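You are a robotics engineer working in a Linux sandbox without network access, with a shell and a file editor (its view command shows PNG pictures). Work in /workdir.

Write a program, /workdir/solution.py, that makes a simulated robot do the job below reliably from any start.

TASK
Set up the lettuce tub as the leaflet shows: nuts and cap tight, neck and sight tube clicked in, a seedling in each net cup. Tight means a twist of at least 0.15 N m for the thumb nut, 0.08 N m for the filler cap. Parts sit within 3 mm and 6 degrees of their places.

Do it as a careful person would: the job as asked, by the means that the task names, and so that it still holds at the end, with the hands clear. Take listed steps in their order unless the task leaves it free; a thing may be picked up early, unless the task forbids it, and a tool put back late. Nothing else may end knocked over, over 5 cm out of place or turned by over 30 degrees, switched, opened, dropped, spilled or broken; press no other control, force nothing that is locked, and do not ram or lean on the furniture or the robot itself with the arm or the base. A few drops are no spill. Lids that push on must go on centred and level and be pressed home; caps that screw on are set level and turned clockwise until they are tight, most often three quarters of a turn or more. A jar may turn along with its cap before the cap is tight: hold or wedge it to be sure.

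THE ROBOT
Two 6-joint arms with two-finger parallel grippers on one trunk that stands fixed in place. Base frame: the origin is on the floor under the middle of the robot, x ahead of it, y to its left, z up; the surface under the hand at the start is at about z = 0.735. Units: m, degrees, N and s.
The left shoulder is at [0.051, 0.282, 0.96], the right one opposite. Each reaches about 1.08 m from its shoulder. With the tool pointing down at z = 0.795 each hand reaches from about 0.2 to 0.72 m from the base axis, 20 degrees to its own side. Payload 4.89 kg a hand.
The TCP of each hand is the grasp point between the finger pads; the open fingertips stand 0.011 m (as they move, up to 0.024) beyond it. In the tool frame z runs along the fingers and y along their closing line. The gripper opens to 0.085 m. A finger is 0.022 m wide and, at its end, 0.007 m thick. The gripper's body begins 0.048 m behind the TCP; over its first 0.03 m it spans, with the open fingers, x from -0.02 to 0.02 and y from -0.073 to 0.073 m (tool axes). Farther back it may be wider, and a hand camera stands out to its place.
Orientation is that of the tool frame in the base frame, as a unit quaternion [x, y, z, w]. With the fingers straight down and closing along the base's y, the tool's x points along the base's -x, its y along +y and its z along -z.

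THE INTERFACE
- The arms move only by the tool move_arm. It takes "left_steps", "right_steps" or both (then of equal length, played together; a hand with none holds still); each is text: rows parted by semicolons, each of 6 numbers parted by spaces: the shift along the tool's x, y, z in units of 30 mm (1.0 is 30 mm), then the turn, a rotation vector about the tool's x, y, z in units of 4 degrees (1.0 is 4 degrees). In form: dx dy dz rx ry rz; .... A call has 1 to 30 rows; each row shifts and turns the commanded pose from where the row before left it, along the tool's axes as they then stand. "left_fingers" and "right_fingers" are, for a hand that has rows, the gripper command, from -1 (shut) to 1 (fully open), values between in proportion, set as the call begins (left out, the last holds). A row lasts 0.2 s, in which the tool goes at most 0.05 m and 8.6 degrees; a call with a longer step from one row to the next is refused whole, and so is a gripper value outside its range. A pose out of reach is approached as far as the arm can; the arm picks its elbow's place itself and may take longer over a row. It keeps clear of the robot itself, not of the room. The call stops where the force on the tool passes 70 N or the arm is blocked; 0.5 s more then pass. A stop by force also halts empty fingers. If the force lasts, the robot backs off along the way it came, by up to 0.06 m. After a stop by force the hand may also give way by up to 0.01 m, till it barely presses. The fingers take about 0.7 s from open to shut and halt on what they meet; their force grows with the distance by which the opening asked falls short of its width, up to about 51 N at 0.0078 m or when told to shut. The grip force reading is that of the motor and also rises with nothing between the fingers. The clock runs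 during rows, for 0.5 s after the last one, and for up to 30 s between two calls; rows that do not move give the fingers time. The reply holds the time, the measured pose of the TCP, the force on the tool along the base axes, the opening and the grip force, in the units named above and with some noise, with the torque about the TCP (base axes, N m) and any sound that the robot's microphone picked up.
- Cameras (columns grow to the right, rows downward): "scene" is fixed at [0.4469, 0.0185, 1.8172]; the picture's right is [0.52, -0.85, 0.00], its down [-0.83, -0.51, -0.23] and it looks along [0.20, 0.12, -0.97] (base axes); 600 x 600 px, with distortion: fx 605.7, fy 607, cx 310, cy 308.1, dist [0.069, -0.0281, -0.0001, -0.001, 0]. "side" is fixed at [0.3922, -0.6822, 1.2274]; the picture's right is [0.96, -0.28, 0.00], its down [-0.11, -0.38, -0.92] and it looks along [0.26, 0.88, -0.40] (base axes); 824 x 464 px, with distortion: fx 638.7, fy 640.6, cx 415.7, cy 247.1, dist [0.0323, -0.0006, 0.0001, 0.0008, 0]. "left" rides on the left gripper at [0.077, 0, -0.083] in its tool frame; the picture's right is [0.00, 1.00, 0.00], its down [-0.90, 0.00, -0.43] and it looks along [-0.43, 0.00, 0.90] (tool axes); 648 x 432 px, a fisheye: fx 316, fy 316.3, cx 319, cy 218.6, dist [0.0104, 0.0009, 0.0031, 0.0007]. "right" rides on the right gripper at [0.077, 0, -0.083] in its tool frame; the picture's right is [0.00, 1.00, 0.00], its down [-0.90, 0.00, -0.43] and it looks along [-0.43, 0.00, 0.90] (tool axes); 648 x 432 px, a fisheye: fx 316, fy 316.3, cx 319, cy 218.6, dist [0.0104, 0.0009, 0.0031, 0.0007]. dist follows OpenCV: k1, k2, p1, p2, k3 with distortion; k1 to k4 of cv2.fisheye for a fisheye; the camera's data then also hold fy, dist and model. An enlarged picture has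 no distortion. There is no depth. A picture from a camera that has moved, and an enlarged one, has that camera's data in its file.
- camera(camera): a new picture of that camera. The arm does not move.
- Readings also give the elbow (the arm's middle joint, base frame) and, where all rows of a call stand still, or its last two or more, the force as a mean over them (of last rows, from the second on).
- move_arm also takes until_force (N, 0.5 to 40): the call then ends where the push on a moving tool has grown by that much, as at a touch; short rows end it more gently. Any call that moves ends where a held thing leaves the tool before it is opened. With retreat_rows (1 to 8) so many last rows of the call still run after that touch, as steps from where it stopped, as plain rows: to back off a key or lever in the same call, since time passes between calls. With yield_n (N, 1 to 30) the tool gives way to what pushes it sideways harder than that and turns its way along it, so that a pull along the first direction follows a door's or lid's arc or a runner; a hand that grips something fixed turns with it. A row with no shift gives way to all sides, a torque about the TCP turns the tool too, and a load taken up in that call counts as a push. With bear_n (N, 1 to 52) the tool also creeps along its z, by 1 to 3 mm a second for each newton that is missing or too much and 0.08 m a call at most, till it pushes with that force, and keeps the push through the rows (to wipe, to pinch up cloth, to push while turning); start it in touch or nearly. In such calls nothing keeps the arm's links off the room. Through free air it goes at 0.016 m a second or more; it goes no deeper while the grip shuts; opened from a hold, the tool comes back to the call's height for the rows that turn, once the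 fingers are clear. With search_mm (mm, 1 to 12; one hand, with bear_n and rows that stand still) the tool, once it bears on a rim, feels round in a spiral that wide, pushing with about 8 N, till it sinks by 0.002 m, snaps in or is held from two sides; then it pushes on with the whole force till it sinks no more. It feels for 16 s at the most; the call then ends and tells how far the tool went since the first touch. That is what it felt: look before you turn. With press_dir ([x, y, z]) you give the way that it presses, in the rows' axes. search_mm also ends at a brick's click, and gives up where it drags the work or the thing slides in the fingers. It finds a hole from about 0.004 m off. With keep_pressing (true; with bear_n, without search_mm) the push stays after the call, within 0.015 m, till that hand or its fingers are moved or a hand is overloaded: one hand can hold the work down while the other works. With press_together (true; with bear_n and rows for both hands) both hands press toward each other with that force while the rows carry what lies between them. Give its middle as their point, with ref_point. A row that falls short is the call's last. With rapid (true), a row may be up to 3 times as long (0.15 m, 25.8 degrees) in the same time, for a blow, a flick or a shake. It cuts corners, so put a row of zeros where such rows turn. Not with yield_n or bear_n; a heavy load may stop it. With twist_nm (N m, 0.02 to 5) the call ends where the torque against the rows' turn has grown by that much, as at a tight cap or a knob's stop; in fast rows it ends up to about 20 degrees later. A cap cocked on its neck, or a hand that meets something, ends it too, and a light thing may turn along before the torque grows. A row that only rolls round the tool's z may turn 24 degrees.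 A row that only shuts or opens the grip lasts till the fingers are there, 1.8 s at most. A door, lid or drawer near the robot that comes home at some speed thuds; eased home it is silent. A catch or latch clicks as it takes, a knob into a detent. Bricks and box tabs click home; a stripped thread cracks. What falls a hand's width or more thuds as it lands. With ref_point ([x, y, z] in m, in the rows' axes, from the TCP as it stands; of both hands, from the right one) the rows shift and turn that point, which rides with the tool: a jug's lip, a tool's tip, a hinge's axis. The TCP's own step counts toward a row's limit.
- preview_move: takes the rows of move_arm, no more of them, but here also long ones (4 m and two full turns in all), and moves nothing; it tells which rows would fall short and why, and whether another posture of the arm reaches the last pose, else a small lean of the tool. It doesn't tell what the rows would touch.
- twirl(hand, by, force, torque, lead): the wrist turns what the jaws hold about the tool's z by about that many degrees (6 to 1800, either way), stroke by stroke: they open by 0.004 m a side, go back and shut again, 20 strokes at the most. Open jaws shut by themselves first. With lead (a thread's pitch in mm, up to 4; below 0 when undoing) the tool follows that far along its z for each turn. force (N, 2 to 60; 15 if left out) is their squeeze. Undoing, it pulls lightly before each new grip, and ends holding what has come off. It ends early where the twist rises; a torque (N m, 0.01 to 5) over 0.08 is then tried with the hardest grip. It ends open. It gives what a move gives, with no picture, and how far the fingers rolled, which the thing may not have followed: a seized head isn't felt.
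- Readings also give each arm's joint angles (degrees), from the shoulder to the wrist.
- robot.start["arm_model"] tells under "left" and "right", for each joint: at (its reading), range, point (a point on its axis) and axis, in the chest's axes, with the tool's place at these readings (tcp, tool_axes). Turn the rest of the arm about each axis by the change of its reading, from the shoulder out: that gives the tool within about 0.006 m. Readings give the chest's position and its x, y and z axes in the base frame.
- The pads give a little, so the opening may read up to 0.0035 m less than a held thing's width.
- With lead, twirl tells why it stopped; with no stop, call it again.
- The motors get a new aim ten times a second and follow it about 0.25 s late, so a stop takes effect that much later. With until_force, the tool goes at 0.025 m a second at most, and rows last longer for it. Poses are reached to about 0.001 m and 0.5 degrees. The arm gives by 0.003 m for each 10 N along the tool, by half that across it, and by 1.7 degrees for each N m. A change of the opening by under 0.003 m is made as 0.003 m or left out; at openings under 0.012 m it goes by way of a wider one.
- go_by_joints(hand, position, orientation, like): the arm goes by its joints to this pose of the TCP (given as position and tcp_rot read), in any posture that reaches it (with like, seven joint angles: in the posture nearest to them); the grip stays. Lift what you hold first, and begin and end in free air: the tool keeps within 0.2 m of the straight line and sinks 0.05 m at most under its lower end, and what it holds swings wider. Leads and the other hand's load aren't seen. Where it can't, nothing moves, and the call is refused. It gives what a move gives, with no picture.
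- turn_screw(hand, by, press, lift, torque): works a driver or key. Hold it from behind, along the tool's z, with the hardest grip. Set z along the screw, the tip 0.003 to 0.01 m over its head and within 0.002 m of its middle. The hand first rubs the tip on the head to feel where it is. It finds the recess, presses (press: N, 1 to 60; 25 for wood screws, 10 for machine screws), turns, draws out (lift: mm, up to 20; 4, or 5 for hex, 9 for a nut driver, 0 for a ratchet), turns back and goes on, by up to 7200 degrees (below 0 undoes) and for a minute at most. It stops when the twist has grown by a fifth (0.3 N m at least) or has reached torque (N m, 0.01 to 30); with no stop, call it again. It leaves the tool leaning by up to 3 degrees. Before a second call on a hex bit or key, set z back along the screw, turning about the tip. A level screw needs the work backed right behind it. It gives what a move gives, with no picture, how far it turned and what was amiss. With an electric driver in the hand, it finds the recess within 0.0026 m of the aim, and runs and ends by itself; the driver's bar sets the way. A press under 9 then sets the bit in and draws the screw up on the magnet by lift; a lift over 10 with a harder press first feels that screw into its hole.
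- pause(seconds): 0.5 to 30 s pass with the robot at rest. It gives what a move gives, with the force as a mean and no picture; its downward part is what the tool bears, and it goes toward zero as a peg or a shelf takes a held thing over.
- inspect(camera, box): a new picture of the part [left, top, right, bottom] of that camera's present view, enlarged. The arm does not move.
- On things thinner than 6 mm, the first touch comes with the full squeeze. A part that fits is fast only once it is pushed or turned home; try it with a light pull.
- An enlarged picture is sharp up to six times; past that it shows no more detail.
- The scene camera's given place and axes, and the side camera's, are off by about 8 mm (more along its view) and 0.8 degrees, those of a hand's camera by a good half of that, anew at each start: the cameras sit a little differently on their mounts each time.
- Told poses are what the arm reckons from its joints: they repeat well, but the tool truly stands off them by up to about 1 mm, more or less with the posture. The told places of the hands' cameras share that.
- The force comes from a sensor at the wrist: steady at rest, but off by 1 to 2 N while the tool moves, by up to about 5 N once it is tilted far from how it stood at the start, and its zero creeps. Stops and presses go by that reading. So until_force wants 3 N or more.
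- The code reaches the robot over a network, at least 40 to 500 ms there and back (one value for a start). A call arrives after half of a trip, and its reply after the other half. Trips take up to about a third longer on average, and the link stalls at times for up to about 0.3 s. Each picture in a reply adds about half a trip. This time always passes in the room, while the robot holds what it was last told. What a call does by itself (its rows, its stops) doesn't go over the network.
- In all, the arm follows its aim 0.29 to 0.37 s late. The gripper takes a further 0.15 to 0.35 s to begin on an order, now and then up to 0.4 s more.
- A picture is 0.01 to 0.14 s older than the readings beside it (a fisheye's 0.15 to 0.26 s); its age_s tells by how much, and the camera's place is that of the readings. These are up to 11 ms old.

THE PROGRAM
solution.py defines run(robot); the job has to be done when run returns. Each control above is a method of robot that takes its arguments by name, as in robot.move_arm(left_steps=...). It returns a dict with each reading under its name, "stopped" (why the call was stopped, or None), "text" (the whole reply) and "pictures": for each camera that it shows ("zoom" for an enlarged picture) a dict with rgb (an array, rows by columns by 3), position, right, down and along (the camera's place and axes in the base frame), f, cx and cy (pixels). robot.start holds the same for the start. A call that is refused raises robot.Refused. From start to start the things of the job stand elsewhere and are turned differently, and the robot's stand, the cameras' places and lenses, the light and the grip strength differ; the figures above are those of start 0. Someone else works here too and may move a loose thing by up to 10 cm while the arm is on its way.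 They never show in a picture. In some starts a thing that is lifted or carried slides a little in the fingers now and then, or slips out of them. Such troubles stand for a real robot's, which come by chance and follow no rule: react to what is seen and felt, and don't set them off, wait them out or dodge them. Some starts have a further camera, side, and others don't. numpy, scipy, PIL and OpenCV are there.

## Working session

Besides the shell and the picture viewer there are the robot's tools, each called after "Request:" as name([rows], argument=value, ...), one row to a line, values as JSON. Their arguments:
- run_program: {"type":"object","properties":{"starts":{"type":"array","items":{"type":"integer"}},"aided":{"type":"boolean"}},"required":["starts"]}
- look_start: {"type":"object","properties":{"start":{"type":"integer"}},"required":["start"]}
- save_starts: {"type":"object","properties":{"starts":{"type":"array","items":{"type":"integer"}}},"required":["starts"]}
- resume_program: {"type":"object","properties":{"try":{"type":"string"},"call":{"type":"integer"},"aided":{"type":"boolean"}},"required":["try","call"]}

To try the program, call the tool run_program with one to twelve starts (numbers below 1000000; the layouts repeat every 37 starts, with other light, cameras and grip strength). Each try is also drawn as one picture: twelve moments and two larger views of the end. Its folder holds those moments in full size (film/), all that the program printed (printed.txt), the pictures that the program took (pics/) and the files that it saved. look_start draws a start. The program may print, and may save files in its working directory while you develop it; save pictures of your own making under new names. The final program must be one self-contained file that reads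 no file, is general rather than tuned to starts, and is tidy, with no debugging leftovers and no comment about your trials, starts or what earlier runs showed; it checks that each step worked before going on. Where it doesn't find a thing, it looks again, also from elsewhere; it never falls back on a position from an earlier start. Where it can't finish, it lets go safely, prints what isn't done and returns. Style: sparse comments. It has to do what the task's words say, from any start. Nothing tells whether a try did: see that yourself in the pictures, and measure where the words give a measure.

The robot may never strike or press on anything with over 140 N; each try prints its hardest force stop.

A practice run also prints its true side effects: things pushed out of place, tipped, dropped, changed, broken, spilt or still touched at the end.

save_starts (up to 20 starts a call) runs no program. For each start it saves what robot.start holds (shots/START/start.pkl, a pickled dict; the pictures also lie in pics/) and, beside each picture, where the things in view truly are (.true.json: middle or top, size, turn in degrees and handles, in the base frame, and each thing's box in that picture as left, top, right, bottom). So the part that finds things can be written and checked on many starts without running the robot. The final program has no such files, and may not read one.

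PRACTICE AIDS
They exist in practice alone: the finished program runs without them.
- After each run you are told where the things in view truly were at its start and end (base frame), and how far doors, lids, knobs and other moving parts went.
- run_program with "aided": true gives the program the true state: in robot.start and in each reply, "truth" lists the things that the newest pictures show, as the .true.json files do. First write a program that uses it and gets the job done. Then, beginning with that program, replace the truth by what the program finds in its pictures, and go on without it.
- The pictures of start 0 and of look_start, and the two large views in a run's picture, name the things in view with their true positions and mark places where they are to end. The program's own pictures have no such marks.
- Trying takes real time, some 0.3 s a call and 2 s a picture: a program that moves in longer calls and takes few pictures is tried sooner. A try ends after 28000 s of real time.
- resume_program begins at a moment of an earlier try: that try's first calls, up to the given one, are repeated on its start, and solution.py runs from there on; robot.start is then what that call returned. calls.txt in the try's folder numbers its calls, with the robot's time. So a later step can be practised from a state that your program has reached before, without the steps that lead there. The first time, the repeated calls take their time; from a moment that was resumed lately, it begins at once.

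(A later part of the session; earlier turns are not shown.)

```bash
cd /workdir && cat src/4_arm.py src/5_plan.py
```

```text
# ---------------------------------------------------------------- arms

OPEN = 0.085


@lru_cache(None)
def gripper(opening):
    """Spheres that fill the hand at an opening in mm: their centres in the tool frame and radii in mm."""
    y, tip = opening / 2, tip_depth(opening * MM) / MM
    half = [(x, y + t, tip, 0) for x in (-11, -5.5, 0, 5.5, 11) for t in (0, 7)]
    half += [(x, y + t, tip - back, 0) for back, thick in ((8, 9), (18, 12), (30, 14))
             for x in (-11, 0, 11) for t in (0, thick)]
    half += [(0, y + 10, tip - 40, 11), (0, y + 20, tip - 51, 13), (0, y / 2 + 30, -64, 20), (0, 20, -68, 20)]
    spheres = np.array([(x, side * y, z, r) for x, y, z, r in half for side in (-1, 1)]
                       + [(0, 0, z, 42) for z in (-110, -150, -190)]
                       + [(82, 0, -100, 26), (52, 0, -104, 20), (-42, 0, -102, 22), (0, 0, -242, 58)])
    return spheres[:, :3] * MM, spheres[:, 3]


class Arm:
    """One arm with its hand and camera. Poses are those of the TCP as the camera's data give it."""

    def __init__(self, robot, side, sounds):
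        self.robot, self.side, self.mirror = robot, side, 1 if side == 'left' else -1
        self.shoulder = np.array([0.06, 0.42 * self.mirror, 0.96])
        self.camera, self.bias, self.load, self.sounds = Camera(), np.zeros(3), None, sounds
        self.read(robot.start)

    def read(self, reply):
        self.p = np.array(reply[self.side + '_position']) + self.bias
        self.R = Rotation.from_quat(reply[self.side + '_tcp_rot']).as_matrix()
        self.force = np.array(reply[self.side + '_ft_force'])
        self.width, self.squeeze = reply[self.side + '_gripper_width'], reply[self.side + '_grasp_force']
        self.stopped = reply.get('stopped') or ''
        self.sounds += re.findall('snap|pop', str(reply.get('heard')))

    def call(self, control, **arguments):
        try:
            return getattr(self.robot, control)(**arguments)
        except self.robot.Refused as refusal:
            raise Trouble(f'the robot refused: {refusal}') from refusal

    @property
    def held(self):
        return self.load.carried_by(self.p, self.R)

    def wrist(self, p, z):
        """The direction of the wrist's middle link, its two joints, and how much reach is left."""
        out = p - 0.242 * z - self.shoulder
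        aside = np.arcsin(np.minimum(0.134 / norm(out[..., :2]), 1))
        ahead = heading(np.degrees(np.arctan2(out[..., 1], out[..., 0]) + self.mirror * aside))
        left = np.cross(UP, ahead)
        link = unit(np.cross(z, left))
        joint = out - 0.1 * link
        joints = self.shoulder + np.stack([joint, joint + 0.127 * self.mirror * left], -2)
        return link, joints, 0.816 - np.hypot(dot(joint, ahead), joint[..., 2])

    def spare(self, p, z):
        """How far a pose lies within the room that the arm works in."""
        wrist = (p - 0.242 * z)[..., :2]
        own, other = (norm(wrist - self.shoulder[:2] * [1, side]) for side in (1, -1))
        return np.min([self.wrist(p, z)[2], wrist[..., 0] - 0.21, self.mirror * wrist[..., 1] + 0.28,
                       own - 0.295, other - 0.35], 0)

    def roll(self, p, R):
        link = self.wrist(p, R[..., 2])[0]
        return np.degrees(np.arctan2(dot(link, R[..., 1]), -dot(link, R[..., 0])))

    def axes(self, p, z, roll):
        return frame(z, -self.wrist(p, z)[0]) @ turn(np.multiply.outer(roll, UP))

    def body(self, p, R, opening):
        """Spheres that fill the hand and the wrist in these poses."""
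        centres, radii = gripper(round(opening / MM))
        return np.concatenate([placed(centres, p, R), self.wrist(p, R[..., 2])[1]], -2), np.r_[radii, 62, 66]

    def play(self, rows, opening=None, **options):
        if opening is not None:
            options[self.side + '_fingers'] = float(np.clip(2 * opening / OPEN - 1, -1, 1))
        for first in range(0, len(rows), 30):
            text = ';'.join(' '.join(f'{v:.5f}' for v in row) for row in rows[first:first + 30])
            self.read(self.call('move_arm', **{self.side + '_steps': text}, **options))
            if self.stopped:
                break

    def follow(self, p, R, still=2, **options):
        """Goes through the poses, one to a row."""
        p, R = np.r_[[self.p], p], np.r_[[self.R], R]
        shifts = np.einsum('nij,ni->nj', R[:-1], np.diff(p, axis=0)) / 0.03
        turns = turn_of(np.swapaxes(R[:-1], 1, 2) @ R[1:]) / 4
        self.play(np.r_[np.c_[shifts, turns], np.zeros((still, 6))], **options)

    def line(self, p, R=None, step=0.03, **options):
        swing = turn_of(self.R.T @ (self.R if R is None else R))
        t = np.linspace(0, 1, int(max(norm(p - self.p) / step, norm(swing) / 6)) + 2)[1:, None]
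        self.follow(self.p + t * (p - self.p), self.R @ turn(t * swing), **options)

    def adjust(self, p, R):
        """Comes to rest at a pose close by."""
        for _ in range(3):
            if norm((p - self.p) * [1, 1, 0.6]) < 0.6 * MM and norm(turn_of(self.R.T @ R)) < 0.4:
                break
            self.line(p, R)

    def feel_down(self, z, slow=0.0, force=4):
        """Goes straight down to a height, slowly at the end. Tells whether it touched something."""
        fast = max(self.p[2] - z - slow, 0)
        drops = np.r_[np.linspace(0, fast, int(fast / 0.005) + 2)[1:],
                      np.linspace(fast, self.p[2] - z, int(slow / 0.0016) + 2)[1:]]
        self.follow(self.p - drops[:, None] * UP, np.tile(self.R, (len(drops), 1, 1)), until_force=force)
        return bool(self.stopped)

    def press(self, force, rows=8, **options):
        self.play(np.zeros((rows, 6)), bear_n=force, **options)

    def grip(self, opening):
        self.play(np.zeros((1, 6)), opening)
        if self.stopped:
            self.play(np.zeros((1, 6)), opening)

    def twirl(self, by, lead, **options):
        """Returns how far in mm the turns made would take a thread."""
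        reply = self.call('twirl', hand=self.side, by=by, lead=lead, force=20, **options)
        self.read(reply)
        return abs(float(reply.get('fingers rolled', 0)) * lead) / 360

    def look(self, centre, half):
        """An enlarged picture of the square round a point."""
        corners = centre + half * np.array(list(product((-1, 0, 1), (-1, 0, 1), (0,))))
        sight = (corners - self.p - self.R @ CAMERA_AT) @ self.R @ CAMERA_AXES
        pixels = [324, 216] + 317 * unit(sight[:, :2]) * np.arctan2(norm(sight[:, :2]), sight[:, 2])[:, None]
        box = np.r_[np.clip(pixels.min(0), 0, [580, 370]), np.clip(pixels.max(0), 60, [648, 432])]
        reply = self.call('inspect', camera=self.side, box=[int(v) for v in box])
        view = View(reply['pictures']['zoom'], self.camera, self.width)
        self.bias, self.p = self.bias + view.tool_p - self.p, view.tool_p
        return view


# ---------------------------------------------------------------- grips

# Where on its axis a part is held, how far past that the fingertips reach, its width there and the
# opening to ask for, all in mm. The first hold is the best.
HOLDS = {
    FLOAT: [(75, 13, 5, 0), (48, 6, 5, 0), (14, 4, 30, 24), (14, 0, 30, 24)],
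    NUT: [(9, 5.5, 25.6, 0), (9, 2, 25.6, 0), (9, -1, 25.6, 0)],
    TUBE: [(46, 20, 18, 0), (32, 5, 18, 0), (44, 4, 18, 0), (32, 2.5, 18, 0), (44, 1, 18, 0), (22, 1, 18, 0),
           (38, -1.5, 18, 0)],
    NECK: [(19, 5, 25.7, 0), (23.5, 3, 25.7, 0), (9, 5, 36, 0), (9, 1, 36, 0)],
    CAP: [(8, 5, 34.8, 28), (8, 1, 34.8, 28), (8, -2, 34.8, 28)],
    CUP: [(43, 4.5, 49, 45), (43, 1.5, 49, 45), (35.6, 7, 52, 46.5), (35.6, 2, 52, 46.5)],
    SEEDLING: [(48, 7, 34.5, 32.3), (48, 3, 34.5, 32.3), (42, 5, 33.5, 32.3), (30, 5, 32.5, 30.3), (18, 4, 30, 27.8)],
    LID: [(13, 10, 12, 0)],
}
LEANS = (0, 10, 20, 32, 45, 55, 63, 72, 90, 110, 125, 138)
SPINS = turn(np.arange(0, 360, 15)[:, None] * UP)


class Grip:
    """A pose of the tool in a part's own frame, with the openings that go with it."""

    def __init__(self, hold, rank, lean, roll, play):
        height, reach, self.width, self.ask = np.array(hold) * MM
        self.lean, self.opening = lean, self.width + play * MM
        self.R = turn([0, 180.0 + lean, 0]) @ turn(roll * UP)
        self.p = height * UP + self.R[:, 2] * (reach - tip_depth(self.width))
        past_axis = reach * abs(self.R[0, 2]) + 6 * MM * abs(self.R[2, 2])
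        self.lack = max(4 * MM - past_axis, 0) * (roll == 0)  # a round part slips from so shallow a grip
        self.cost = 0.3 * rank + abs(lean) / 40 + 3 / play + 0.6 * self.lack / MM

    def poses(self, p, R):
        return p + R @ self.p, R @ self.R


@lru_cache(None)
def grips(shape):
    """The grips in which nothing but the pads meets the part."""
    if shape is LID:
        return [Grip(HOLDS[LID][0], 0, 0, roll, 20) for roll in (90, -90)]
    found, length = [], shape.height / MM
    if shape in (TUBE, NECK):
        found = [Grip((length / 2, reach, length, 0), rank, 90, roll, 11)
                 for (rank, reach), roll in product(((4, 4), (6, 0)), (90, -90))]
    for (rank, hold), lean, play in product(enumerate(HOLDS[shape]), {*LEANS, *np.negative(LEANS)}, (13, 6)):
        grip = Grip(hold, rank, lean, 0, play)
        centres, radii = gripper(round(hold[2] + 2))
        pad = np.array(list(product(range(-11, 12), [hold[2] / 2 + 1], tip_depth(grip.width) / MM - np.arange(30))))
        gaps = shape.distance(placed(np.r_[centres, pad * MM], grip.p, grip.R) / MM)
        if np.min(gaps - 1.1 * np.pad(radii, (0, len(pad)))) > 0:
            found.append(grip)
    return found


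def hand_costs(bench, arm, choices, p, R, *but):
    """How awkward each grip is on a part in each of the poses; infinite where it cannot be done."""
    costs = np.full((len(choices), len(R)), np.inf)
    tools = [np.array(v) for v in zip(*[grip.poses(p, R) for grip in choices])]
    spare = np.minimum(*[arm.spare(tools[0] + rise * UP, tools[1][..., 2]) for rise in (0, 0.07)])
    tilt, roll = angle(tools[1][..., 2], -UP), np.abs(arm.roll(*tools))
    usable = (spare > 0.012) & (tilt < 65) & (roll < 168)
    for opening in {grip.opening for grip in choices}:
        these = usable & np.array([grip.opening == opening for grip in choices])[:, None]
        room = np.full(costs.shape, 99.0)
        for rise, weight in ((0, 3), (6, 1), (25, 1), (55, 1)):
            these &= room > 1.5
            if these.any():
                centres, radii = arm.body(tools[0][these] + rise * MM * UP, tools[1][these], opening)
                gaps = (bench.clearance(centres, *but) - radii) * np.where(radii, 0.4, weight)
                room[these] = np.minimum(room[these], gaps.min(-1))
        these &= room > 1.5
        costs[these] = (6 / room + tilt / 50 + (roll / 170) ** 2 + 0.01 / spare)[these]
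    return costs


class Plan:
    """Which arm takes a thing by which grip, and how the thing is turned where it is set down."""

    def __init__(self, arm, grip, thing, goal, cost):
        self.arm, self.grip, self.thing, self.goal, self.cost = arm, grip, thing, goal, cost


def plan(bench, arms, thing, goals, without=(), lean=180, lack=1.5 * MM):
    """The easiest way to bring a thing to the first of the goals that can be reached, or None."""
    choices = [grip for grip in grips(thing.shape) if abs(grip.lean) <= lean and grip.lack <= lack]
    spins = SPINS[:1] if thing.shape is LID else SPINS
    leaves = np.abs(spins[:, 0, 1]) * (thing.shape is SEEDLING and thing.tilt < 1)
    leaves = np.where(leaves < 0.75, 6 * leaves ** 2, np.inf)
    picks = [(arm, leaves + hand_costs(bench, arm, choices, thing.p, thing.R @ spins, thing, *without)) for arm in arms]
    picks = [(arm, pick) for arm, pick in picks if pick.min() < np.inf]
    for goal in goals if picks else ():
        plans, ends = [], spins @ goal.R if goal.tilt < 1 else goal.R @ spins[::12]
        for arm, pick in picks:
            able = np.flatnonzero(np.isfinite(pick.min(1)))
            place = hand_costs(bench, arm, [choices[i] for i in able], goal.p, ends, thing, *without)
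            for i, row in zip(able, place):
                j, k = np.argmin(pick[i] + RNG.uniform(0, 0.1, len(spins))), np.argmin(row)
                grip = copy(choices[i])
                grip.p, grip.R = grip.poses(0, spins[j])
                end = Thing(thing.shape, goal.p, ends[k] @ spins[j].T)
                plans.append(Plan(arm, grip, thing, end, pick[i, j] + row[k] + grip.cost + 0.3 * arms.index(arm)))
        best = min(plans, key=lambda v: v.cost)
        if best.cost < np.inf:
            return best
    return None


def plan_push(bench, arms, thing):
    """The shortest push with shut fingers that takes a thing to where a grip fits, or None."""
    shape, choices = thing.shape, [grip for grip in grips(thing.shape) if not grip.lack]
    tips = [Grip((0, 0, 0, 0), 0, lean, roll, 1) for lean, roll in product((0, 15, -15), range(0, 360, 90))]
    core = thing.p + np.linspace(0.1, 0.9, 5)[:, None] * shape.height * thing.axis
    for length, R in product((0.03, 0.06, 0.1, 0.16, 0.23, 0.3), bench.tub.R @ SPINS[::2]):
        shifts = np.linspace(0, length, int(length / 0.015) + 1)[:, None] * R[:, 0]
        gaps = bench.clearance(core + shifts[:, None], thing)
        fall = bench.ground(thing.middle) - bench.ground(thing.middle + shifts[-1])
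        if np.any(gaps < np.minimum(gaps[0], shape.radius / MM) - 4) or abs(fall) > 0.012:
            continue
        goal = Thing(shape, thing.p + shifts[-1] - max(fall, 0) * UP, thing.R)
        if min(hand_costs(bench, arm, choices, goal.p, goal.R @ SPINS, thing).min() for arm in arms) > 3:
            continue
        behind = thing.middle - (np.max((thing.middle - thing.hull) @ R[:, 0]) + 0.017) * R[:, 0]
        path, plans = np.r_[shifts, [shifts[-1] + 0.01 * R[:, 0]]], []
        for arm, axes, aside, rise in product(arms, (R, R @ turn(90 * UP)), (0, -6, 6), (-5, 3)):
            p = behind + (aside * R[:, 1] + rise * UP) * MM
            costs = hand_costs(bench, arm, tips, p + path, np.tile(axes, (len(path), 1, 1)), thing).max(1)
            costs += [tip.cost + 0.05 * (abs(aside) + rise) for tip in tips]
            plans.append((costs.min(), arm, *tips[np.argmin(costs)].poses(p, axes), path[-1]))
        cost, *best = min(plans, key=lambda v: v[0])
        if cost < np.inf:
            return best
    return None
```

```bash
cd /workdir && cat src/6_hands.py
```

```text
# ---------------------------------------------------------------- looking, taking and putting down

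TILES = [(-200, 150), (110, 130), (-40, 330), (120, -160), (130, -440), (-190, -440), (-200, -140)]
SPOTS = list(product((-205, -275), (-60, -150, 30, -240, 120, -330)))


def tally(thing, records):
    return sum(thing.shape is other.shape and thing.overlaps(other) for other in records)


class Hands:
    """Both arms at the bench. One works while the other is parked."""

    def __init__(self, robot):
        self.bench, self.sounds = None, []
        self.left, self.right = Arm(robot, 'left', self.sounds), Arm(robot, 'right', self.sounds)
        self.arm, self.way, self.views, self.flopped, self.slipped = self.right, None, [], [], []

    @property
    def arms(self):
        return [self.arm, self.left if self.arm is self.right else self.right]

    def room(self, p, R):
        """The least gap in mm that the hand and its load have in each pose."""
        arm = self.arm
        if not self.bench:
            return (p[:, 2] - 0.98) / MM
        centres, radii = arm.body(p, R, arm.width)
        if arm.load:
            centres = np.concatenate([centres, placed(arm.load.hull, p, R)], 1)
            radii = np.r_[radii, 0 * arm.load.hull[:, 0]]
        carried = self.bench.lid if arm.load and arm.load.shape is LID else None
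        return np.min(self.bench.clearance(centres, carried) - radii, 1)

    def travel(self, p, R, opening=None):
        """Goes straight if the way is free, else up, across and down, and no higher than it must."""
        arm = self.arm
        rolls = arm.roll(arm.p, arm.R), arm.roll(p, R)

        def route(count, top, bow):
            t = np.linspace(0, 1, count)
            points = arm.p + t[:, None] * (p - arm.p)
            points[:, 2] = np.linspace(max(arm.p[2], top), max(p[2], top), count)
            z = unit(arm.R[:, 2] + t[:, None] * (R[:, 2] - arm.R[:, 2]))
            inward = bow * np.sin(np.pi * t) + np.clip(0.006 - 1.2 * arm.wrist(points, z)[2], 0, 0.03)
            points += inward[:, None] * unit((arm.shoulder - points) * [1, 1, 0])
            return points, arm.axes(points, z, rolls[0] + t * (rolls[1] - rolls[0]))

        spare = min(arm.spare(arm.p, arm.R[:, 2]) - 0.005, 0.002)
        for gap, top, bow in product((16, 7), min(arm.p[2], p[2]) + np.arange(0, 0.4, 0.02), (0, 0.08, -0.08)):
            points, axes = route(41, top, bow)
            if arm.spare(points, axes[..., 2]).min() > spare and self.room(points, axes).min() > gap:
                break
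        else:
            raise Trouble('there is no free way for the hand')
        pace = (0.6 if arm.load else 1) * gap / 16
        length = norm(np.diff(points, axis=0)).sum()
        swing = norm(turn_of(np.swapaxes(axes[:-1], 1, 2) @ axes[1:])).sum()
        across = list(zip(*route(int(max(length / 0.06, swing / 15) / pace) + 2, top, bow)))

        def upright(a, b, axes):
            count = int(norm(b - a) / 0.04 / pace) + 2
            return [(q, axes) for q in [*np.linspace(a, b, count)[1:], b, b]] if norm(b - a) > MM else []

        poses = upright(arm.p, *across[0]) + across[1:] + across[-1:] * 2 + upright(across[-1][0], p, R)
        arm.follow(*map(np.array, zip(*poses)), still=0, rapid=True, opening=opening)
        if not arm.stopped and 4 * MM < norm(arm.p - p) < 30 * MM:
            arm.line(p, R)
        if arm.stopped or norm(arm.p - p) > 12 * MM:
            raise Trouble(f'the hand did not arrive ({arm.stopped})')

    def park(self):
        arm = self.arm
        aside = min(self.bench.tub.p[1] + 0.33, 0.55) if arm is self.left and self.bench else 0.55 * arm.mirror
        p = np.array([0.37, aside, 1.08])
        self.travel(p, arm.axes(p, -UP, 0.0), OPEN)

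    def use(self, arm):
        if arm is not self.arm:
            self.park()
            self.arm = arm

    def turn_to(self, point):
        """Changes arms where the other one reaches a point much better."""
        self.use(max(self.arms, key=lambda arm: min(arm.spare(point, -UP), 0.03) + 0.02 * (arm is self.arm)))

    def view(self, point, half, distance, roll=0.0, lean=0):
        """Points the hand at a spot, as near to the way asked as it can, and takes a picture."""
        arm = self.arm
        z = np.repeat(-tilted(range(0, 56, 5), 30)[0][..., 2], 3, 0)
        extra = np.resize([0, 0.05, 0.1], len(z))
        p = point - (distance + extra)[:, None] * z
        R = arm.axes(p, z, np.full(len(z), roll))
        costs = angle(z, lean - UP) + 300 * extra + 1e3 * (arm.spare(p, z) < 0.02) + 1e3 * (self.room(p, R) < 25)
        best = np.argmin(costs)
        if costs[best] > 1e3:
            raise Trouble('the hand cannot get a view')
        self.travel(p[best], R[best], OPEN)
        return arm.look(point, half)

    # ------------------------------------------------------------ first look

    def find_tub(self):
        for x, y in ((0.66, 0.2), (0.6, -0.1), (0.45, 0.3)):
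            view = self.view(np.array([x, y, 0.8]), 0.35, 0.3)
            pixels = np.argwhere(cv2.erode(view.evidence[BLUE] * ~view.blind, np.ones((9, 9))) > 200)[:, ::-1]
            if len(pixels) > 3000:
                ray = view.rays(np.median(pixels, 0))
                centre = view.eye + ray * (0.79 - view.eye[2]) / ray[2] + 0.025 * UP
                tub = locate(TUB, centre, 0.06, np.arange(-85.0, 90, 5), [view])
                align(tub, [view], 20 * FLAT + [0, 0, 0, 0, 0, 5], reaches=(14, 10, 6, 4, 3))
                if tub.score > 0.7:
                    return tub
        raise Trouble('the tub is not in sight')

    def calibrate(self):
        """Learns how the hand's camera sits, from views of the tub. Returns the tub as this hand sees it."""
        tub, camera = self.bench.tub.copy(), self.arm.camera
        out = unit((tub.p - self.arm.shoulder) * [1, 1, 0])
        aside = np.cross(UP, out)
        views = [self.view(tub.p, 0.16, 0.18, roll, lean) for roll, lean in
                 ((0, 0), (110, 0), (40, 0.3 * out + 0.5 * aside), (-40, 0.3 * out - 0.5 * aside), (-110, 0))]
        for reaches in ((14, 10, 10, 6, 4, 2.5), (4, 2.5, 1.4, 1.2, 1.2)):
            rating = align(tub, views, np.array([20, 20, 1, 0.001, 0.001, 5]), reaches=reaches, camera=camera)
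        if rating < 0.3:
            raise Trouble('the views of the tub do not agree')
        return tub

    def survey(self):
        self.use(self.left)
        self.bench = Bench(self.find_tub())
        self.bench = bench = Bench(self.calibrate())
        views = []
        for arm, tiles in ((self.left, TILES[:3]), (self.right, TILES[3:])):
            self.use(arm)
            if arm is self.right:
                self.calibrate()
            seen = [self.view(bench.tub.at(x, y, -75), 0.2, 0.28) for x, y in tiles]
            balance(seen, placed(np.array(list(product(range(-350, -130, 20), range(-400, 400, 20), TABLE[5:]))) * MM,
                                 bench.tub.p, bench.tub.R))
            views += seen
        bench.find_leaflet(views)
        bench.find_lid(views[:3])
        for view in views:
            bench.scan(view)

    # ------------------------------------------------------------ single things

    def examine(self, thing):
        """Takes two close views. Returns the thing with its exact pose, or None if it is not there."""
        point, shape = thing.middle, thing.shape
        self.turn_to(point)
        first = np.copysign(50, self.arm.roll(self.arm.p, self.arm.R))
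        half, distance = (0.22, 0.24) if shape is LID else (0.11, 0.15)
        self.views = [self.view(point, half, distance, roll) for roll in (first, -first)]
        return self.pick_out(thing)

    def pick_out(self, thing):
        bench, point, shape = self.bench, thing.middle, thing.shape
        if shape is LID:
            bench.find_lid(self.views)
        for view in self.views:
            view.tell_from_shade(thing)
            bench.scan(view)
        if shape is LID:
            return bench.lid
        thing = min(bench.all(shape), key=lambda t: norm(t.middle - point) - 0.15 * t.score, default=None)
        if thing is None or norm(thing.middle - point) > 0.06:
            return None
        bench.study(thing, self.views)
        if thing.score < bench.enough(shape):
            bench.loose.remove(thing)
            return None
        return thing

    def look_around(self, point, roll=0.0):
        self.turn_to(point)
        view = self.view(point, 0.22, 0.27, roll)
        if not self.bench.lid:
            self.bench.find_lid([view])
        self.bench.scan(view)

    def flops(self, thing):
        return tally(thing, self.flopped)

    def find(self, shape):
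        """Examines the handiest part of a kind, and searches the table if none is known."""
        bench = self.bench
        places = [(bench.tub.at(x, y, -75), roll) for roll in (80.0, -80.0) for x, y in TILES + [(0, 0), (-200, 400)]]
        for _ in range(30):
            bench.missing = shape if len(places) < 9 else None
            known = [t for t in bench.all(shape) if self.flops(t) < 2 or not places]
            if known:
                thing = min(known, key=lambda t: norm(t.p - bench.tub.p) - t.score + self.flops(t) + t.tilt / 200)
                found = self.examine(thing)
                if found:
                    return found
                self.flopped.append(thing.copy())
                self.look_around(thing.middle)
            elif places:
                self.look_around(*places.pop(0))
        raise Trouble(f'no {shape.name} is in sight')

    def take(self, way):
        bench, arm, grip, thing, shape = self.bench, way.arm, way.grip, way.thing, way.thing.shape
        self.use(arm)
        p, R = grip.poses(thing.p, thing.R)
        self.travel(p + 0.055 * UP, R, grip.opening)
        self.way = way
        bench.confirm(thing, arm.look(thing.middle, max(0.06, shape.radius)), self.views)
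        self.flopped.append(thing.copy())
        p, R = grip.poses(thing.p, thing.R)
        arm.adjust(p * [1, 1, 0] + arm.p * UP, R)
        if arm.feel_down(p[2], 6 * MM, 5):
            raise Trouble(f'the fingers met something at the {shape.name}')
        arm.adjust(p, R)
        if grip.lack > 0.5 * MM:
            arm.line(p + grip.lack * R[:, 2], R, step=0.0012, until_force=4)
        ask = grip.ask
        if shape is SEEDLING:
            ask -= 1.2 * MM * min(tally(thing, self.slipped), 2)
            arm.grip(ask + 4.5 * MM)
        arm.grip(ask)
        if abs(arm.width - grip.width) > 6 * MM or arm.squeeze < 3 and shape is not SEEDLING:
            raise Trouble(f'the grip missed the {shape.name}')
        self.flopped.pop()
        arm.load = thing.seen_from(arm.p + R[:, 1] * dot(R[:, 1], p - arm.p), R)
        if thing in bench.loose:
            bench.loose.remove(thing)
        self.lift()

    def lift(self):
        """Lifts the load, and first draws it out from under a neighbour if need be."""
        arm = self.arm
        column = arm.held.hull + np.arange(3, 60, 6)[:, None, None] * MM * UP
        shifts = np.r_[[0 * UP], 12 * MM * heading(np.arange(0, 360, 45.0))]
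        gaps = [min([t.distance(column + shift).min() for t in self.bench.loose], default=9) for shift in shifts]
        if gaps[0] < 1.5 * (1 + (arm.load.shape is LID)) and max(gaps) > gaps[0] + 2:
            arm.line(arm.p + 4 * MM * UP)
            arm.line(arm.p + shifts[np.argmax(gaps)], step=0.004)
            self.way.thing.p = self.way.thing.p + shifts[np.argmax(gaps)]
        arm.line(arm.p + 0.025 * UP, step=0.008, still=0)
        if arm.stopped:
            raise Trouble(f'the {arm.load.shape.name} did not come up ({arm.stopped})')

    def tool_for(self, goal):
        R = goal.R @ self.arm.load.R.T
        return goal.p - R @ self.arm.load.p, R

    def refit_load(self, view):
        arm = self.arm
        held = arm.held
        view.screen([])
        slack = np.array({NUT: [1.5, 0.5, 1.5, 4, 12, 0.3], SEEDLING: [2.5, 0.3, 2.5, 0.3, 10, 0.3]}
                         .get(held.shape, [1.5, 0.3, 1.5, 0.3, 4, 0.3]))
        settle(held, [view], slack, arm.R)
        align(held, [view], slack, arm.R)
        return held

    def holding(self):
        arm = self.arm
        if arm.load.shape is SEEDLING:
            return self.refit_load(arm.look(arm.held.middle, 0.06)).score > 0.4
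        return arm.squeeze > 3 and arm.width > 3 * MM

    def let_go(self):
        arm = self.arm
        arm.grip(self.way.grip.opening)
        arm.load = self.way = None
        arm.line(arm.p + 0.06 * UP, step=0.015, still=0)

    def free_spots(self, thing):
        """Poses for a thing on the bare table: standing, and then lying so that it can be stood up from there."""
        bench, shape = self.bench, thing.shape
        spots = [bench.tub.at(x, y, TABLE[5]) for x, y in SPOTS]
        spots = [p for p in spots if all(norm(t.middle - p) > 0.075 + t.shape.height / 2 for t in bench.loose)][:5]
        standing = [Thing(shape, p, np.eye(3)) for p in spots]
        yield from standing
        tilt = min(shape.rests, key=lambda t: abs(t - 90))
        for p in spots:
            lying = [Thing(shape, p + shape.sole(tilt) * UP - R @ shape.middle, R)
                     for R in SPINS[::2] @ turn([0, tilt, 0])]
            ways = filter(None, [plan(bench, self.arms, t, standing, [thing]) for t in lying])
            yield from [way.thing for way in sorted(ways, key=lambda way: way.cost)]

    def put_down(self, goal):
        arm = self.arm
        p, R = self.tool_for(goal)
        self.travel(p + 0.03 * UP, R)
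        if not self.holding():
            self.slipped.append(self.way.thing.copy())
        arm.feel_down(p[2] - (1 if goal.shape is SEEDLING else 5) * MM, 10 * MM, 3)
        thing = goal.copy()
        self.let_go()
        thing.score = 1.0
        if thing.shape is not LID:
            self.bench.loose.append(thing)

    def push_free(self, thing):
        """Nudges a thing out of a tight spot. Tells whether there was a way to."""
        push = plan_push(self.bench, self.arms, thing)
        if push:
            arm, p, R, shift = push
            self.use(arm)
            self.travel(p + 0.055 * UP, R, 0)
            arm.adjust(p + 0.055 * UP, R)
            if not arm.feel_down(p[2], 6 * MM):
                arm.line(p + shift, R, step=0.005, until_force=4)
                thing.p = thing.p + (arm.p - p) * [1, 1, 0]
                arm.line(arm.p - 6 * MM * unit(shift))
            arm.line(arm.p + 0.06 * UP, step=0.015, still=0)
        return bool(push)

    def set_aside(self, thing, depth=0):
        """Stands a thing on a free spot, or lays it there; else clears a neighbour away, or pushes it free."""
        bench, shape = self.bench, thing.shape
        if self.flops(thing) + tally(thing, self.slipped) in (3, 6) and self.push_free(thing):
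            return self.flopped.append(thing.copy())
        others = sorted(set(bench.loose) - {thing}, key=lambda t: t.distance(thing.hull).min())[:3 * (depth < 2)]
        for lack, count in product((1.5 * MM, 6 * MM), range(len(others) + 1)):
            way = plan(bench, self.arms, thing, self.free_spots(thing), others[:count], lack=lack)
            if way and count:
                other = self.examine(others[count - 1])
                return other and self.set_aside(other, depth + 1)
            if way:
                self.take(way)
                return self.put_down(way.goal)
        if not self.push_free(thing):
            self.flopped.append(thing.copy())
            raise Trouble(f'no grip fits the {shape.name} where it lies')

    def fetch(self, goal, lean):
        """Ends with a part in the hand, held so that it can go to the goal."""
        bench, shape = self.bench, goal.shape
        for _ in range(10):
            thing = self.find(shape)
            way = (thing.tilt < 1 or shape is LID) and plan(bench, self.arms, thing, [goal], lean=lean)
            if way:
                return self.take(way)
            if thing.tilt < 1 and not self.flops(thing) and len(bench.all(shape)) > 1:
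                self.flopped.append(thing.copy())
            elif shape is not LID:
                self.set_aside(thing)
        raise Trouble(f'the {shape.name} would not come to hand')

    def free_hand(self):
        """Puts back what the hand still holds."""
        arm = self.arm
        if arm.load:
            arm.line(arm.p + 0.05 * UP, step=0.008)
            if self.holding():
                return self.put_down(self.way.thing)
            self.slipped.append(self.way.thing.copy())
        if self.way:
            self.let_go()

    def recover(self):
        self.free_hand()
        self.look_around(self.arm.p * [1, 1, 0] + self.bench.ground(self.arm.p) * UP)

    def withdraw(self):
        with suppress(Trouble):
            self.free_hand()
        with suppress(Trouble):
            if self.arm.load:
                self.arm.feel_down(self.bench.ground(self.arm.p), force=3)
                self.let_go()
            self.park()
```

```bash
cd /workdir && cat src/7_job.py; cat dev/trace.py; cat dev/x_drop.py
```

```text
# ---------------------------------------------------------------- the job

class Job(Hands):
    """The leaflet's steps. Heights are in mm over a part's final place."""

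    @property
    def popped(self):
        return self.sounds[-1:] == ['pop']

    def aim(self, above, rim):
        """Holds the load over its goal and, once the lid is on, checks both in a picture."""
        arm, goal, shape = self.arm, self.way.goal, self.way.goal.shape
        p, R = self.tool_for(goal)
        self.travel(p + (above + 12) * MM * UP, R)
        if not self.bench.closed:
            return
        view = arm.look(goal.p + rim * MM * UP, 0.075)
        if shape is not TUBE:
            held = self.refit_load(view)
            if held.score < 0.3 or held.tilt > 12 and shape is not SEEDLING:
                raise Trouble(f'the {shape.name} sits badly in the fingers')
        self.bench.track(goal, view, arm.held)

    def lower(self, p, R, rim, rest):
        """Lowers the load past the height where a rim may catch it. Tells whether it came to rest in place."""
        arm, shape = self.arm, self.arm.load.shape
        arm.adjust(p * [1, 1, 0] + arm.p * UP, R)
        if not arm.feel_down(p[2] + (rim + 3) * MM):
            arm.adjust(p + (rim + 3) * MM * UP, R)
            arm.feel_down(p[2] + (rest - 2.5) * MM, min(rim + 5, 14) * MM)
        if 'left the tool' in arm.stopped:
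            raise Trouble(f'the {shape.name} left the fingers')
        caught = p[2] + (rest + min((rim - rest) / 2, 5)) * MM
        searches = {SEEDLING: [], CAP: [{}, {'search_mm': 3}]}.get(shape, [{'search_mm': 4}] * 2)
        for search in searches:
            if arm.p[2] > caught and norm((arm.p - p)[:2]) < 4 * MM:
                arm.press(8, **search)
        return arm.p[2] < caught + 1.5 * MM and norm((arm.p - p)[:2]) < 5.5 * MM

    def insert(self, above, rim, rest=0):
        arm = self.arm
        for twist in (0, 0.7, -0.7):
            self.aim(above, rim)
            p, R = self.tool_for(self.way.goal)
            if self.lower(p, turn(twist * UP) @ R, rim, rest):
                return
            arm.line(arm.p * [1, 1, 0] + (p + (above + 12) * MM) * UP, step=0.008)
        raise Trouble(f'the {arm.load.shape.name} did not go in')

    def drop_in(self, above, rim, rest=0):
        self.insert(above, rim, rest)
        self.let_go()

    def click_in(self, above, rim):
        self.insert(above, rim, 1.6)
        self.sounds.clear()
        for search in ({}, {'search_mm': 4}):
            self.arm.press(50, **search)
            if self.sounds[-1:] == ['snap']:
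                return self.let_go()
        raise Trouble(f'the {self.arm.load.shape.name} did not click')

    def press_on(self, part):
        """Presses on a part's top with shut fingers."""
        arm = self.arm
        p = part.p + (part.shape.height + tip_depth(0)) * UP
        self.travel(p + 0.025 * UP, arm.axes(p, -UP, arm.roll(arm.p, arm.R)), 0)
        arm.feel_down(p[2] - 3 * MM, 9 * MM)
        arm.press(50)
        arm.line(p + 0.025 * UP)

    def press_neck_home(self):
        """Presses on the cap between the fingers, and brings them round it again."""
        arm, grip, cap = self.arm, self.way.grip, self.way.goal.copy()
        cap.p = cap.p + max(arm.p[2] - grip.p[2] - cap.p[2], 0) * UP
        arm.grip(grip.opening)
        arm.line(arm.p + 0.04 * UP, step=0.01)
        self.press_on(cap)
        arm.grip(grip.opening)
        arm.feel_down(cap.p[2] + grip.p[2] - MM)

    def screw_on(self, rim, pitch, torque):
        arm, grip, goal, gone = self.arm, self.way.grip, self.way.goal, 0
        self.sounds.clear()
        self.insert(rim, rim, THREAD)
        for _ in range(8):
            if norm((goal.p - arm.p)[:2]) > 2 * MM:
                arm.grip(grip.opening)
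                arm.adjust(goal.p + (grip.p[2] + max(THREAD - gone, 0) * MM) * UP, arm.R)
            gone += arm.twirl(1800, pitch, torque=torque)
            if self.popped:
                self.press_neck_home()
                gone = min(gone, THREAD)
            elif arm.stopped or gone > 2 * THREAD:
                break
        if 'torque asked' in arm.stopped and gone > 0.75 * THREAD and not self.popped:
            return self.let_go()
        for _ in range(4):
            arm.twirl(-1800, -pitch)
            if arm.stopped:
                break
        arm.grip(self.way.grip.ask)
        raise Trouble(f'the {goal.shape.name} did not run down its thread')

    def steps(self):
        """Each part, its place, how far the fingers may lean on it, and how it is fitted."""
        yield FLOAT, (*RING_AT, BASIN[5]), 10, lambda: self.drop_in(10, 10)
        yield LID, (0, 0, LID_TOP), 0, lambda: self.drop_in(29, 17)
        for at in STUDS:
            yield NUT, (*at, -0.2), 0, lambda: self.screw_on(13, 1, 0.25)
        yield TUBE, (*RING_AT, -5.9), 0, lambda: self.click_in(30.5, 5.9)
        yield NECK, (*NECK_AT, -7.5), 0, lambda: self.click_in(7.5, 7.5)
        yield CAP, (*NECK_AT, 6.8), 0, lambda: self.screw_on(10.7, 2, 0.13)
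        for at in CUPS_AT:
            yield CUP, (*at, -34.4), 20, lambda: self.drop_in(34.4, 34.4)
        for at in CUPS_AT:
            yield SEEDLING, (*at, -27), 20, lambda: self.drop_in(39, 39, 2.5)

    def in_place(self, goal):
        """Whether a part that is only set in shows in its place. A fallen float may seem to stand, from one side."""
        if goal.shape is not FLOAT and self.bench.shows_in_place(goal, self.arm.look(goal.middle, 0.06)):
            return True
        self.turn_to(goal.middle)
        seen = (self.bench.shows_in_place(goal, self.view(goal.middle, 0.06, 0.17, roll)) for roll in (50, -50))
        return all(seen) if goal.shape is FLOAT else any(seen)

    def fit(self, shape, at, lean, method):
        bench = self.bench
        for attempt in range(8):
            try:
                if attempt:
                    self.recover()
                    if shape in MARKS and self.in_place(bench.goal(shape, at)):
                        break
                self.fetch(bench.goal(shape, at), lean)
                method()
                if shape not in MARKS or self.in_place(bench.goal(shape, at)):
                    break
                raise Trouble(f'the {shape.name} does not show in its place')
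            except (Trouble, ValueError) as trouble:
                print(f'Trying again: {trouble}.')
        else:
            raise Trouble(f'the {shape.name} could not be fitted')
        goal = bench.goal(shape, at)
        if shape is LID:
            self.check_lid(goal)
        bench.loose = [t for t in bench.loose if not t.overlaps(goal)]
        bench.fitted.append(goal)

    def check_lid(self, goal):
        self.bench.lid, seen = goal, goal.copy()
        views = [self.view(goal.p, 0.16, 0.16, roll) for roll in (60, -60)]
        rating = align(seen, views, np.array([3, 3, 3, 1, 1, 1]), reaches=(6, 4, 2.5, 1.5))
        if rating < 0.3 or seen.p[2] - goal.p[2] > 5 * MM or seen.tilt > 2.5:
            raise Trouble('the lid does not lie on the tub')
        goal.p, goal.R = seen.p * [1, 1, 0] + goal.p * UP, frame(UP, seen.R[:, 0])

    def review(self):
        """Makes good what has been disturbed since it was fitted."""
        bench = self.bench
        self.turn_to(bench.lid.p)
        self.view(bench.lid.p, 0.16, 0.2)
        lost = [t for t in bench.done(SEEDLING) if not self.in_place(t)]
        bench.fitted = [t for t in bench.fitted if t not in lost]
        for shape, at, *rest in self.steps():
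            if shape is SEEDLING and any(norm(t.p - bench.lid.at(*at)) < MM for t in lost):
                self.fit(shape, at, *rest)
        for part in bench.done(CAP) + bench.done(TUBE):
            if self.popped:
                self.turn_to(part.p)
                self.press_on(part)
        if self.popped:
            raise Trouble('the neck or the sight tube has popped out')

    def assemble(self):
        for _ in range(2):
            with suppress(Trouble):
                self.survey()
                break
        else:
            self.survey()
        for step in self.steps():
            self.fit(*step)
        self.review()


def run(robot):
    job = Job(robot)
    try:
        job.assemble()
    except Trouble as trouble:
        left = [shape.name for shape, *_ in job.steps()][len(job.bench.fitted) if job.bench else 0:]
        print(f'Stopped: {trouble}. Not fitted: {", ".join(left) or "nothing"}.')
    job.withdraw()


# ======== development tail: logging only ========
import builtins, pickle, time, traceback, os
np.set_printoptions(precision=2, suppress=True, linewidth=200)
_log = open('log.txt', 'w'); _say = builtins.print
_S = dict(clock=0, n=0, calls=0, job=None, t0=time.time())
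def print(*a):
    _say('%6.1f #%d' % (_S['clock'], _S['calls']), *a, file=_log, flush=True)
def _loc(p):
    b = _S['job'].bench
    return np.round(b.tub.local(p), 1) if b else np.round(p, 3)
def _desc(t):
    return '%s@%s t%.0f s%.2f' % (t.shape.name.split()[-1], _loc(t.p), t.tilt, t.score) if t else 'None'
class _Robot:
    def __init__(s, robot): s.robot, s.start, s.Refused = robot, robot.start, robot.Refused
    def __getattr__(s, name):
        def call(**kw):
            r = getattr(s.robot, name)(**kw); _S['calls'] += 1; _S['clock'] = r.get('clock', _S['clock']); _S['reply'] = r
            if name != 'inspect':
                side = kw.get('hand') or ('left' if 'left_steps' in kw else 'right')
                extra = [l[:260] for l in r['text'].split('\n') if l.strip() and not l.startswith(('stops so far', 'stopped', 'heard', 'left_', 'right_', 'chest', 'clock', 'left joints', 'right joints'))]
                extra += ['HEARD %r' % r.get('heard')] * ('heard' in r)
                opts = {k.split('_')[-1] if 'fing' in k else k: (round(v, 2) if isinstance(v, float) else v) for k, v in kw.items() if 'steps' not in k and k not in ('rapid', 'hand')}
                _say('        #%d' % _S['calls'], name[:4], side[0], kw.get(side + '_steps', '').count(';') + 1, opts or '', _loc(np.array(r[side + '_position']) + getattr(_S['job'], side).bias),
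                     'F', np.round(r[side + '_ft_force']), 'w%.1f g%.1f' % (r[side + '_gripper_width'] * 1000, r[side + '_grasp_force']), (r['stopped'] or '')[:75], *extra, file=_log, flush=True)
            return r
        return call
def _wrap(cls, name, after):
    f = getattr(cls, name)
    def g(self, *a, **k):
        r = f(self, *a, **k); after(self, r, *a, **k); return r
    setattr(cls, name, g)
def _state():
    j = _S['job']; b = j.bench; f = lambda t: t and (t.shape.name, t.p, t.R, t.score, t.grain)
    return dict(cams={a.side: (a.camera.shift, a.camera.twist, a.camera.cast, a.bias, f(a.load)) for a in j.arms}, arm=j.arm.side,
                bench=b and dict(tub=f(b.tub), lid=f(b.lid), leaflet=f(b.leaflet), loose=[f(t) for t in b.loose], fitted=[f(t) for t in b.fitted]))
def _looked(arm, view, centre, half):
    pic = dict(_S['reply']['pictures']['zoom']); pic['rgb'] = cv2.imencode('.jpg', pic['rgb'], [cv2.IMWRITE_JPEG_QUALITY, 96, cv2.IMWRITE_JPEG_SAMPLING_FACTOR, cv2.IMWRITE_JPEG_SAMPLING_FACTOR_444])[1]
    _S['n'] += 1; view.n = _S['n']
    with open('views.pkl', 'ab') as f: pickle.dump(dict(n=_S['n'], call=_S['calls'], pic=pic, side=arm.side, w=arm.width, state=_state(), centre=centre, truth=_S['reply'].get('truth')), f)
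    _say('        #%d view %d bias' % (_S['calls'], _S['n']), arm.bias / MM, turn_of(arm.R.T @ view.tool_R), file=_log, flush=True)
_wrap(Arm, 'look', _looked)
_wrap(Hands, 'calibrate', lambda j, r: print('cal', j.arm.side, r.p, turn_of(r.R), j.arm.camera.shift / MM, turn_of(j.arm.camera.twist)))
_wrap(Hands, 'survey', lambda j, r: print('survey', _desc(j.bench.lid), _desc(j.bench.leaflet), *[_desc(t) for t in j.bench.loose]))
_wrap(Hands, 'examine', lambda j, r, t: print('examine', _desc(t), '->', _desc(r), [v.n for v in j.views]))
_track = Bench.track
def _t(b, goal, view, held):
    p = goal.p; _track(b, goal, view, held); print('track', (goal.p - p) / MM, 'yaw %.2f' % turn_of(b.lid.R @ b.tub.R.T)[2], 'view', view.n)
Bench.track = _t
_confirm = Bench.confirm
def _c(b, t, v, e):
    p = t.middle
    try: _confirm(b, t, v, e)
    finally: print('confirm', _desc(t), (t.middle - p) / MM, 'shows %.2f' % v.shows(t))
Bench.confirm = _c
def _load(j, r, v):
    h = j.arm.held; print('load', _desc(r), (r.middle - h.middle) @ j.arm.R / MM, turn_of(r.R @ h.R.T) @ j.arm.R, 'shows %.2f' % v.shows(r), 'view', v.n)
_wrap(Hands, 'refit_load', _load)
_sip = Bench.shows_in_place
def _s(b, goal, view):
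    global settle
    old, box = settle, []
    def settle(t, *a): old(t, *a); box.append(t)
    try: r = _sip(b, goal, view)
    finally: settle = old
    print('inplace', _desc(box[0]), (box[0].p - goal.p) / MM, r, 'view', view.n); return r
Bench.shows_in_place = _s
_align = align
def align(thing, views, *a, **k):
    r = _align(thing, views, *a, **k)
    if thing.shape in (TUB, LID): print('align', thing.shape.name, '%.2f' % r, _desc(thing) if _S['job'].bench else '')
    return r
def _adj(arm, r, p, R): _say('        adjusted', (arm.p - p) / MM, turn_of(arm.R @ R.T), file=_log, flush=True)
_wrap(Arm, 'adjust', _adj)
_plan = plan
def plan(bench, arms, thing, goals, without=(), **k):
    t0 = time.process_time(); w = _plan(bench, arms, thing, goals, without, **k)
    if thing in bench.loose or thing is bench.lid: print('plan', _desc(thing), len(without), '->', w and '%s lean %d width %.0f open %.0f lack %.1f cost %.1f %s' % (w.arm.side, w.grip.lean, w.grip.width / MM, w.grip.opening / MM, w.grip.lack / MM, w.cost, _desc(w.goal)), '%.1fs' % (time.process_time() - t0))
    return w
_init = Job.__init__
def _i(self, robot): _S['job'] = self; _init(self, robot)
Job.__init__ = _i
_run = run
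def run(robot):
    try: _run(_Robot(robot))
    except Exception: print(traceback.format_exc()); _say('CRASH')
    print('end: real %.0f s, cpu %.0f s' % (time.time() - _S['t0'], time.process_time()))

# ======== experiment: lets parts fall on their way, and does not screw ========
_D = dict(rng=None, todo=None)
_play = Arm.play
def _p(arm, rows, opening=None, **o):
    j = _S['job']
    if _D['rng'] is None:
        _D['rng'] = g = np.random.default_rng(int(abs(arm.robot.start['left_position'][0]) * 1e4 + abs(arm.robot.start['right_position'][1]) * 1e7))
        _D['todo'] = {FLOAT: [0] * (g.random() < .5), LID: [0] * (g.random() < .7), NUT: [g.integers(2)], TUBE: [0] * (g.random() < .6), NECK: [0], CAP: [0], CUP: [g.integers(6)], SEEDLING: [g.integers(3), 3 + g.integers(3)]}
    s = arm.load and arm.load.shape
    if s and o.get('rapid') and len(rows) > 8 and j.way.goal.p[2] > j.bench.tub.p[2] - 0.07 and len(j.bench.done(s)) in _D['todo'][s]:
        _D['todo'][s].remove(len(j.bench.done(s))); k = int(_D['rng'].integers(3, len(rows) - 1))
        _play(arm, rows[:k], None, **o); _play(arm, np.zeros((3, 6)), arm.width + 0.012)
        print('DROPPED', s.name, k, len(rows), _loc(arm.held.middle)); arm.grip(j.way.grip.ask); arm.stopped = 'dropped: the held thing left the tool'
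        return
    _play(arm, rows, opening, **o)
Arm.play = _p
def _so(self, rim, pitch, torque): self.insert(rim, rim, THREAD); self.let_go()
Job.screw_on = _so
_fit = Job.fit
def _f(self, shape, at, *a):
    try: _fit(self, shape, at, *a)
    except Trouble as t:
        print('FAILED', shape.name, t)
        if shape is LID: raise
        with suppress(Trouble): self.free_hand()
        if shape is CUP: self.bench.fitted.append(self.bench.goal(shape, at))
Job.fit = _f
```

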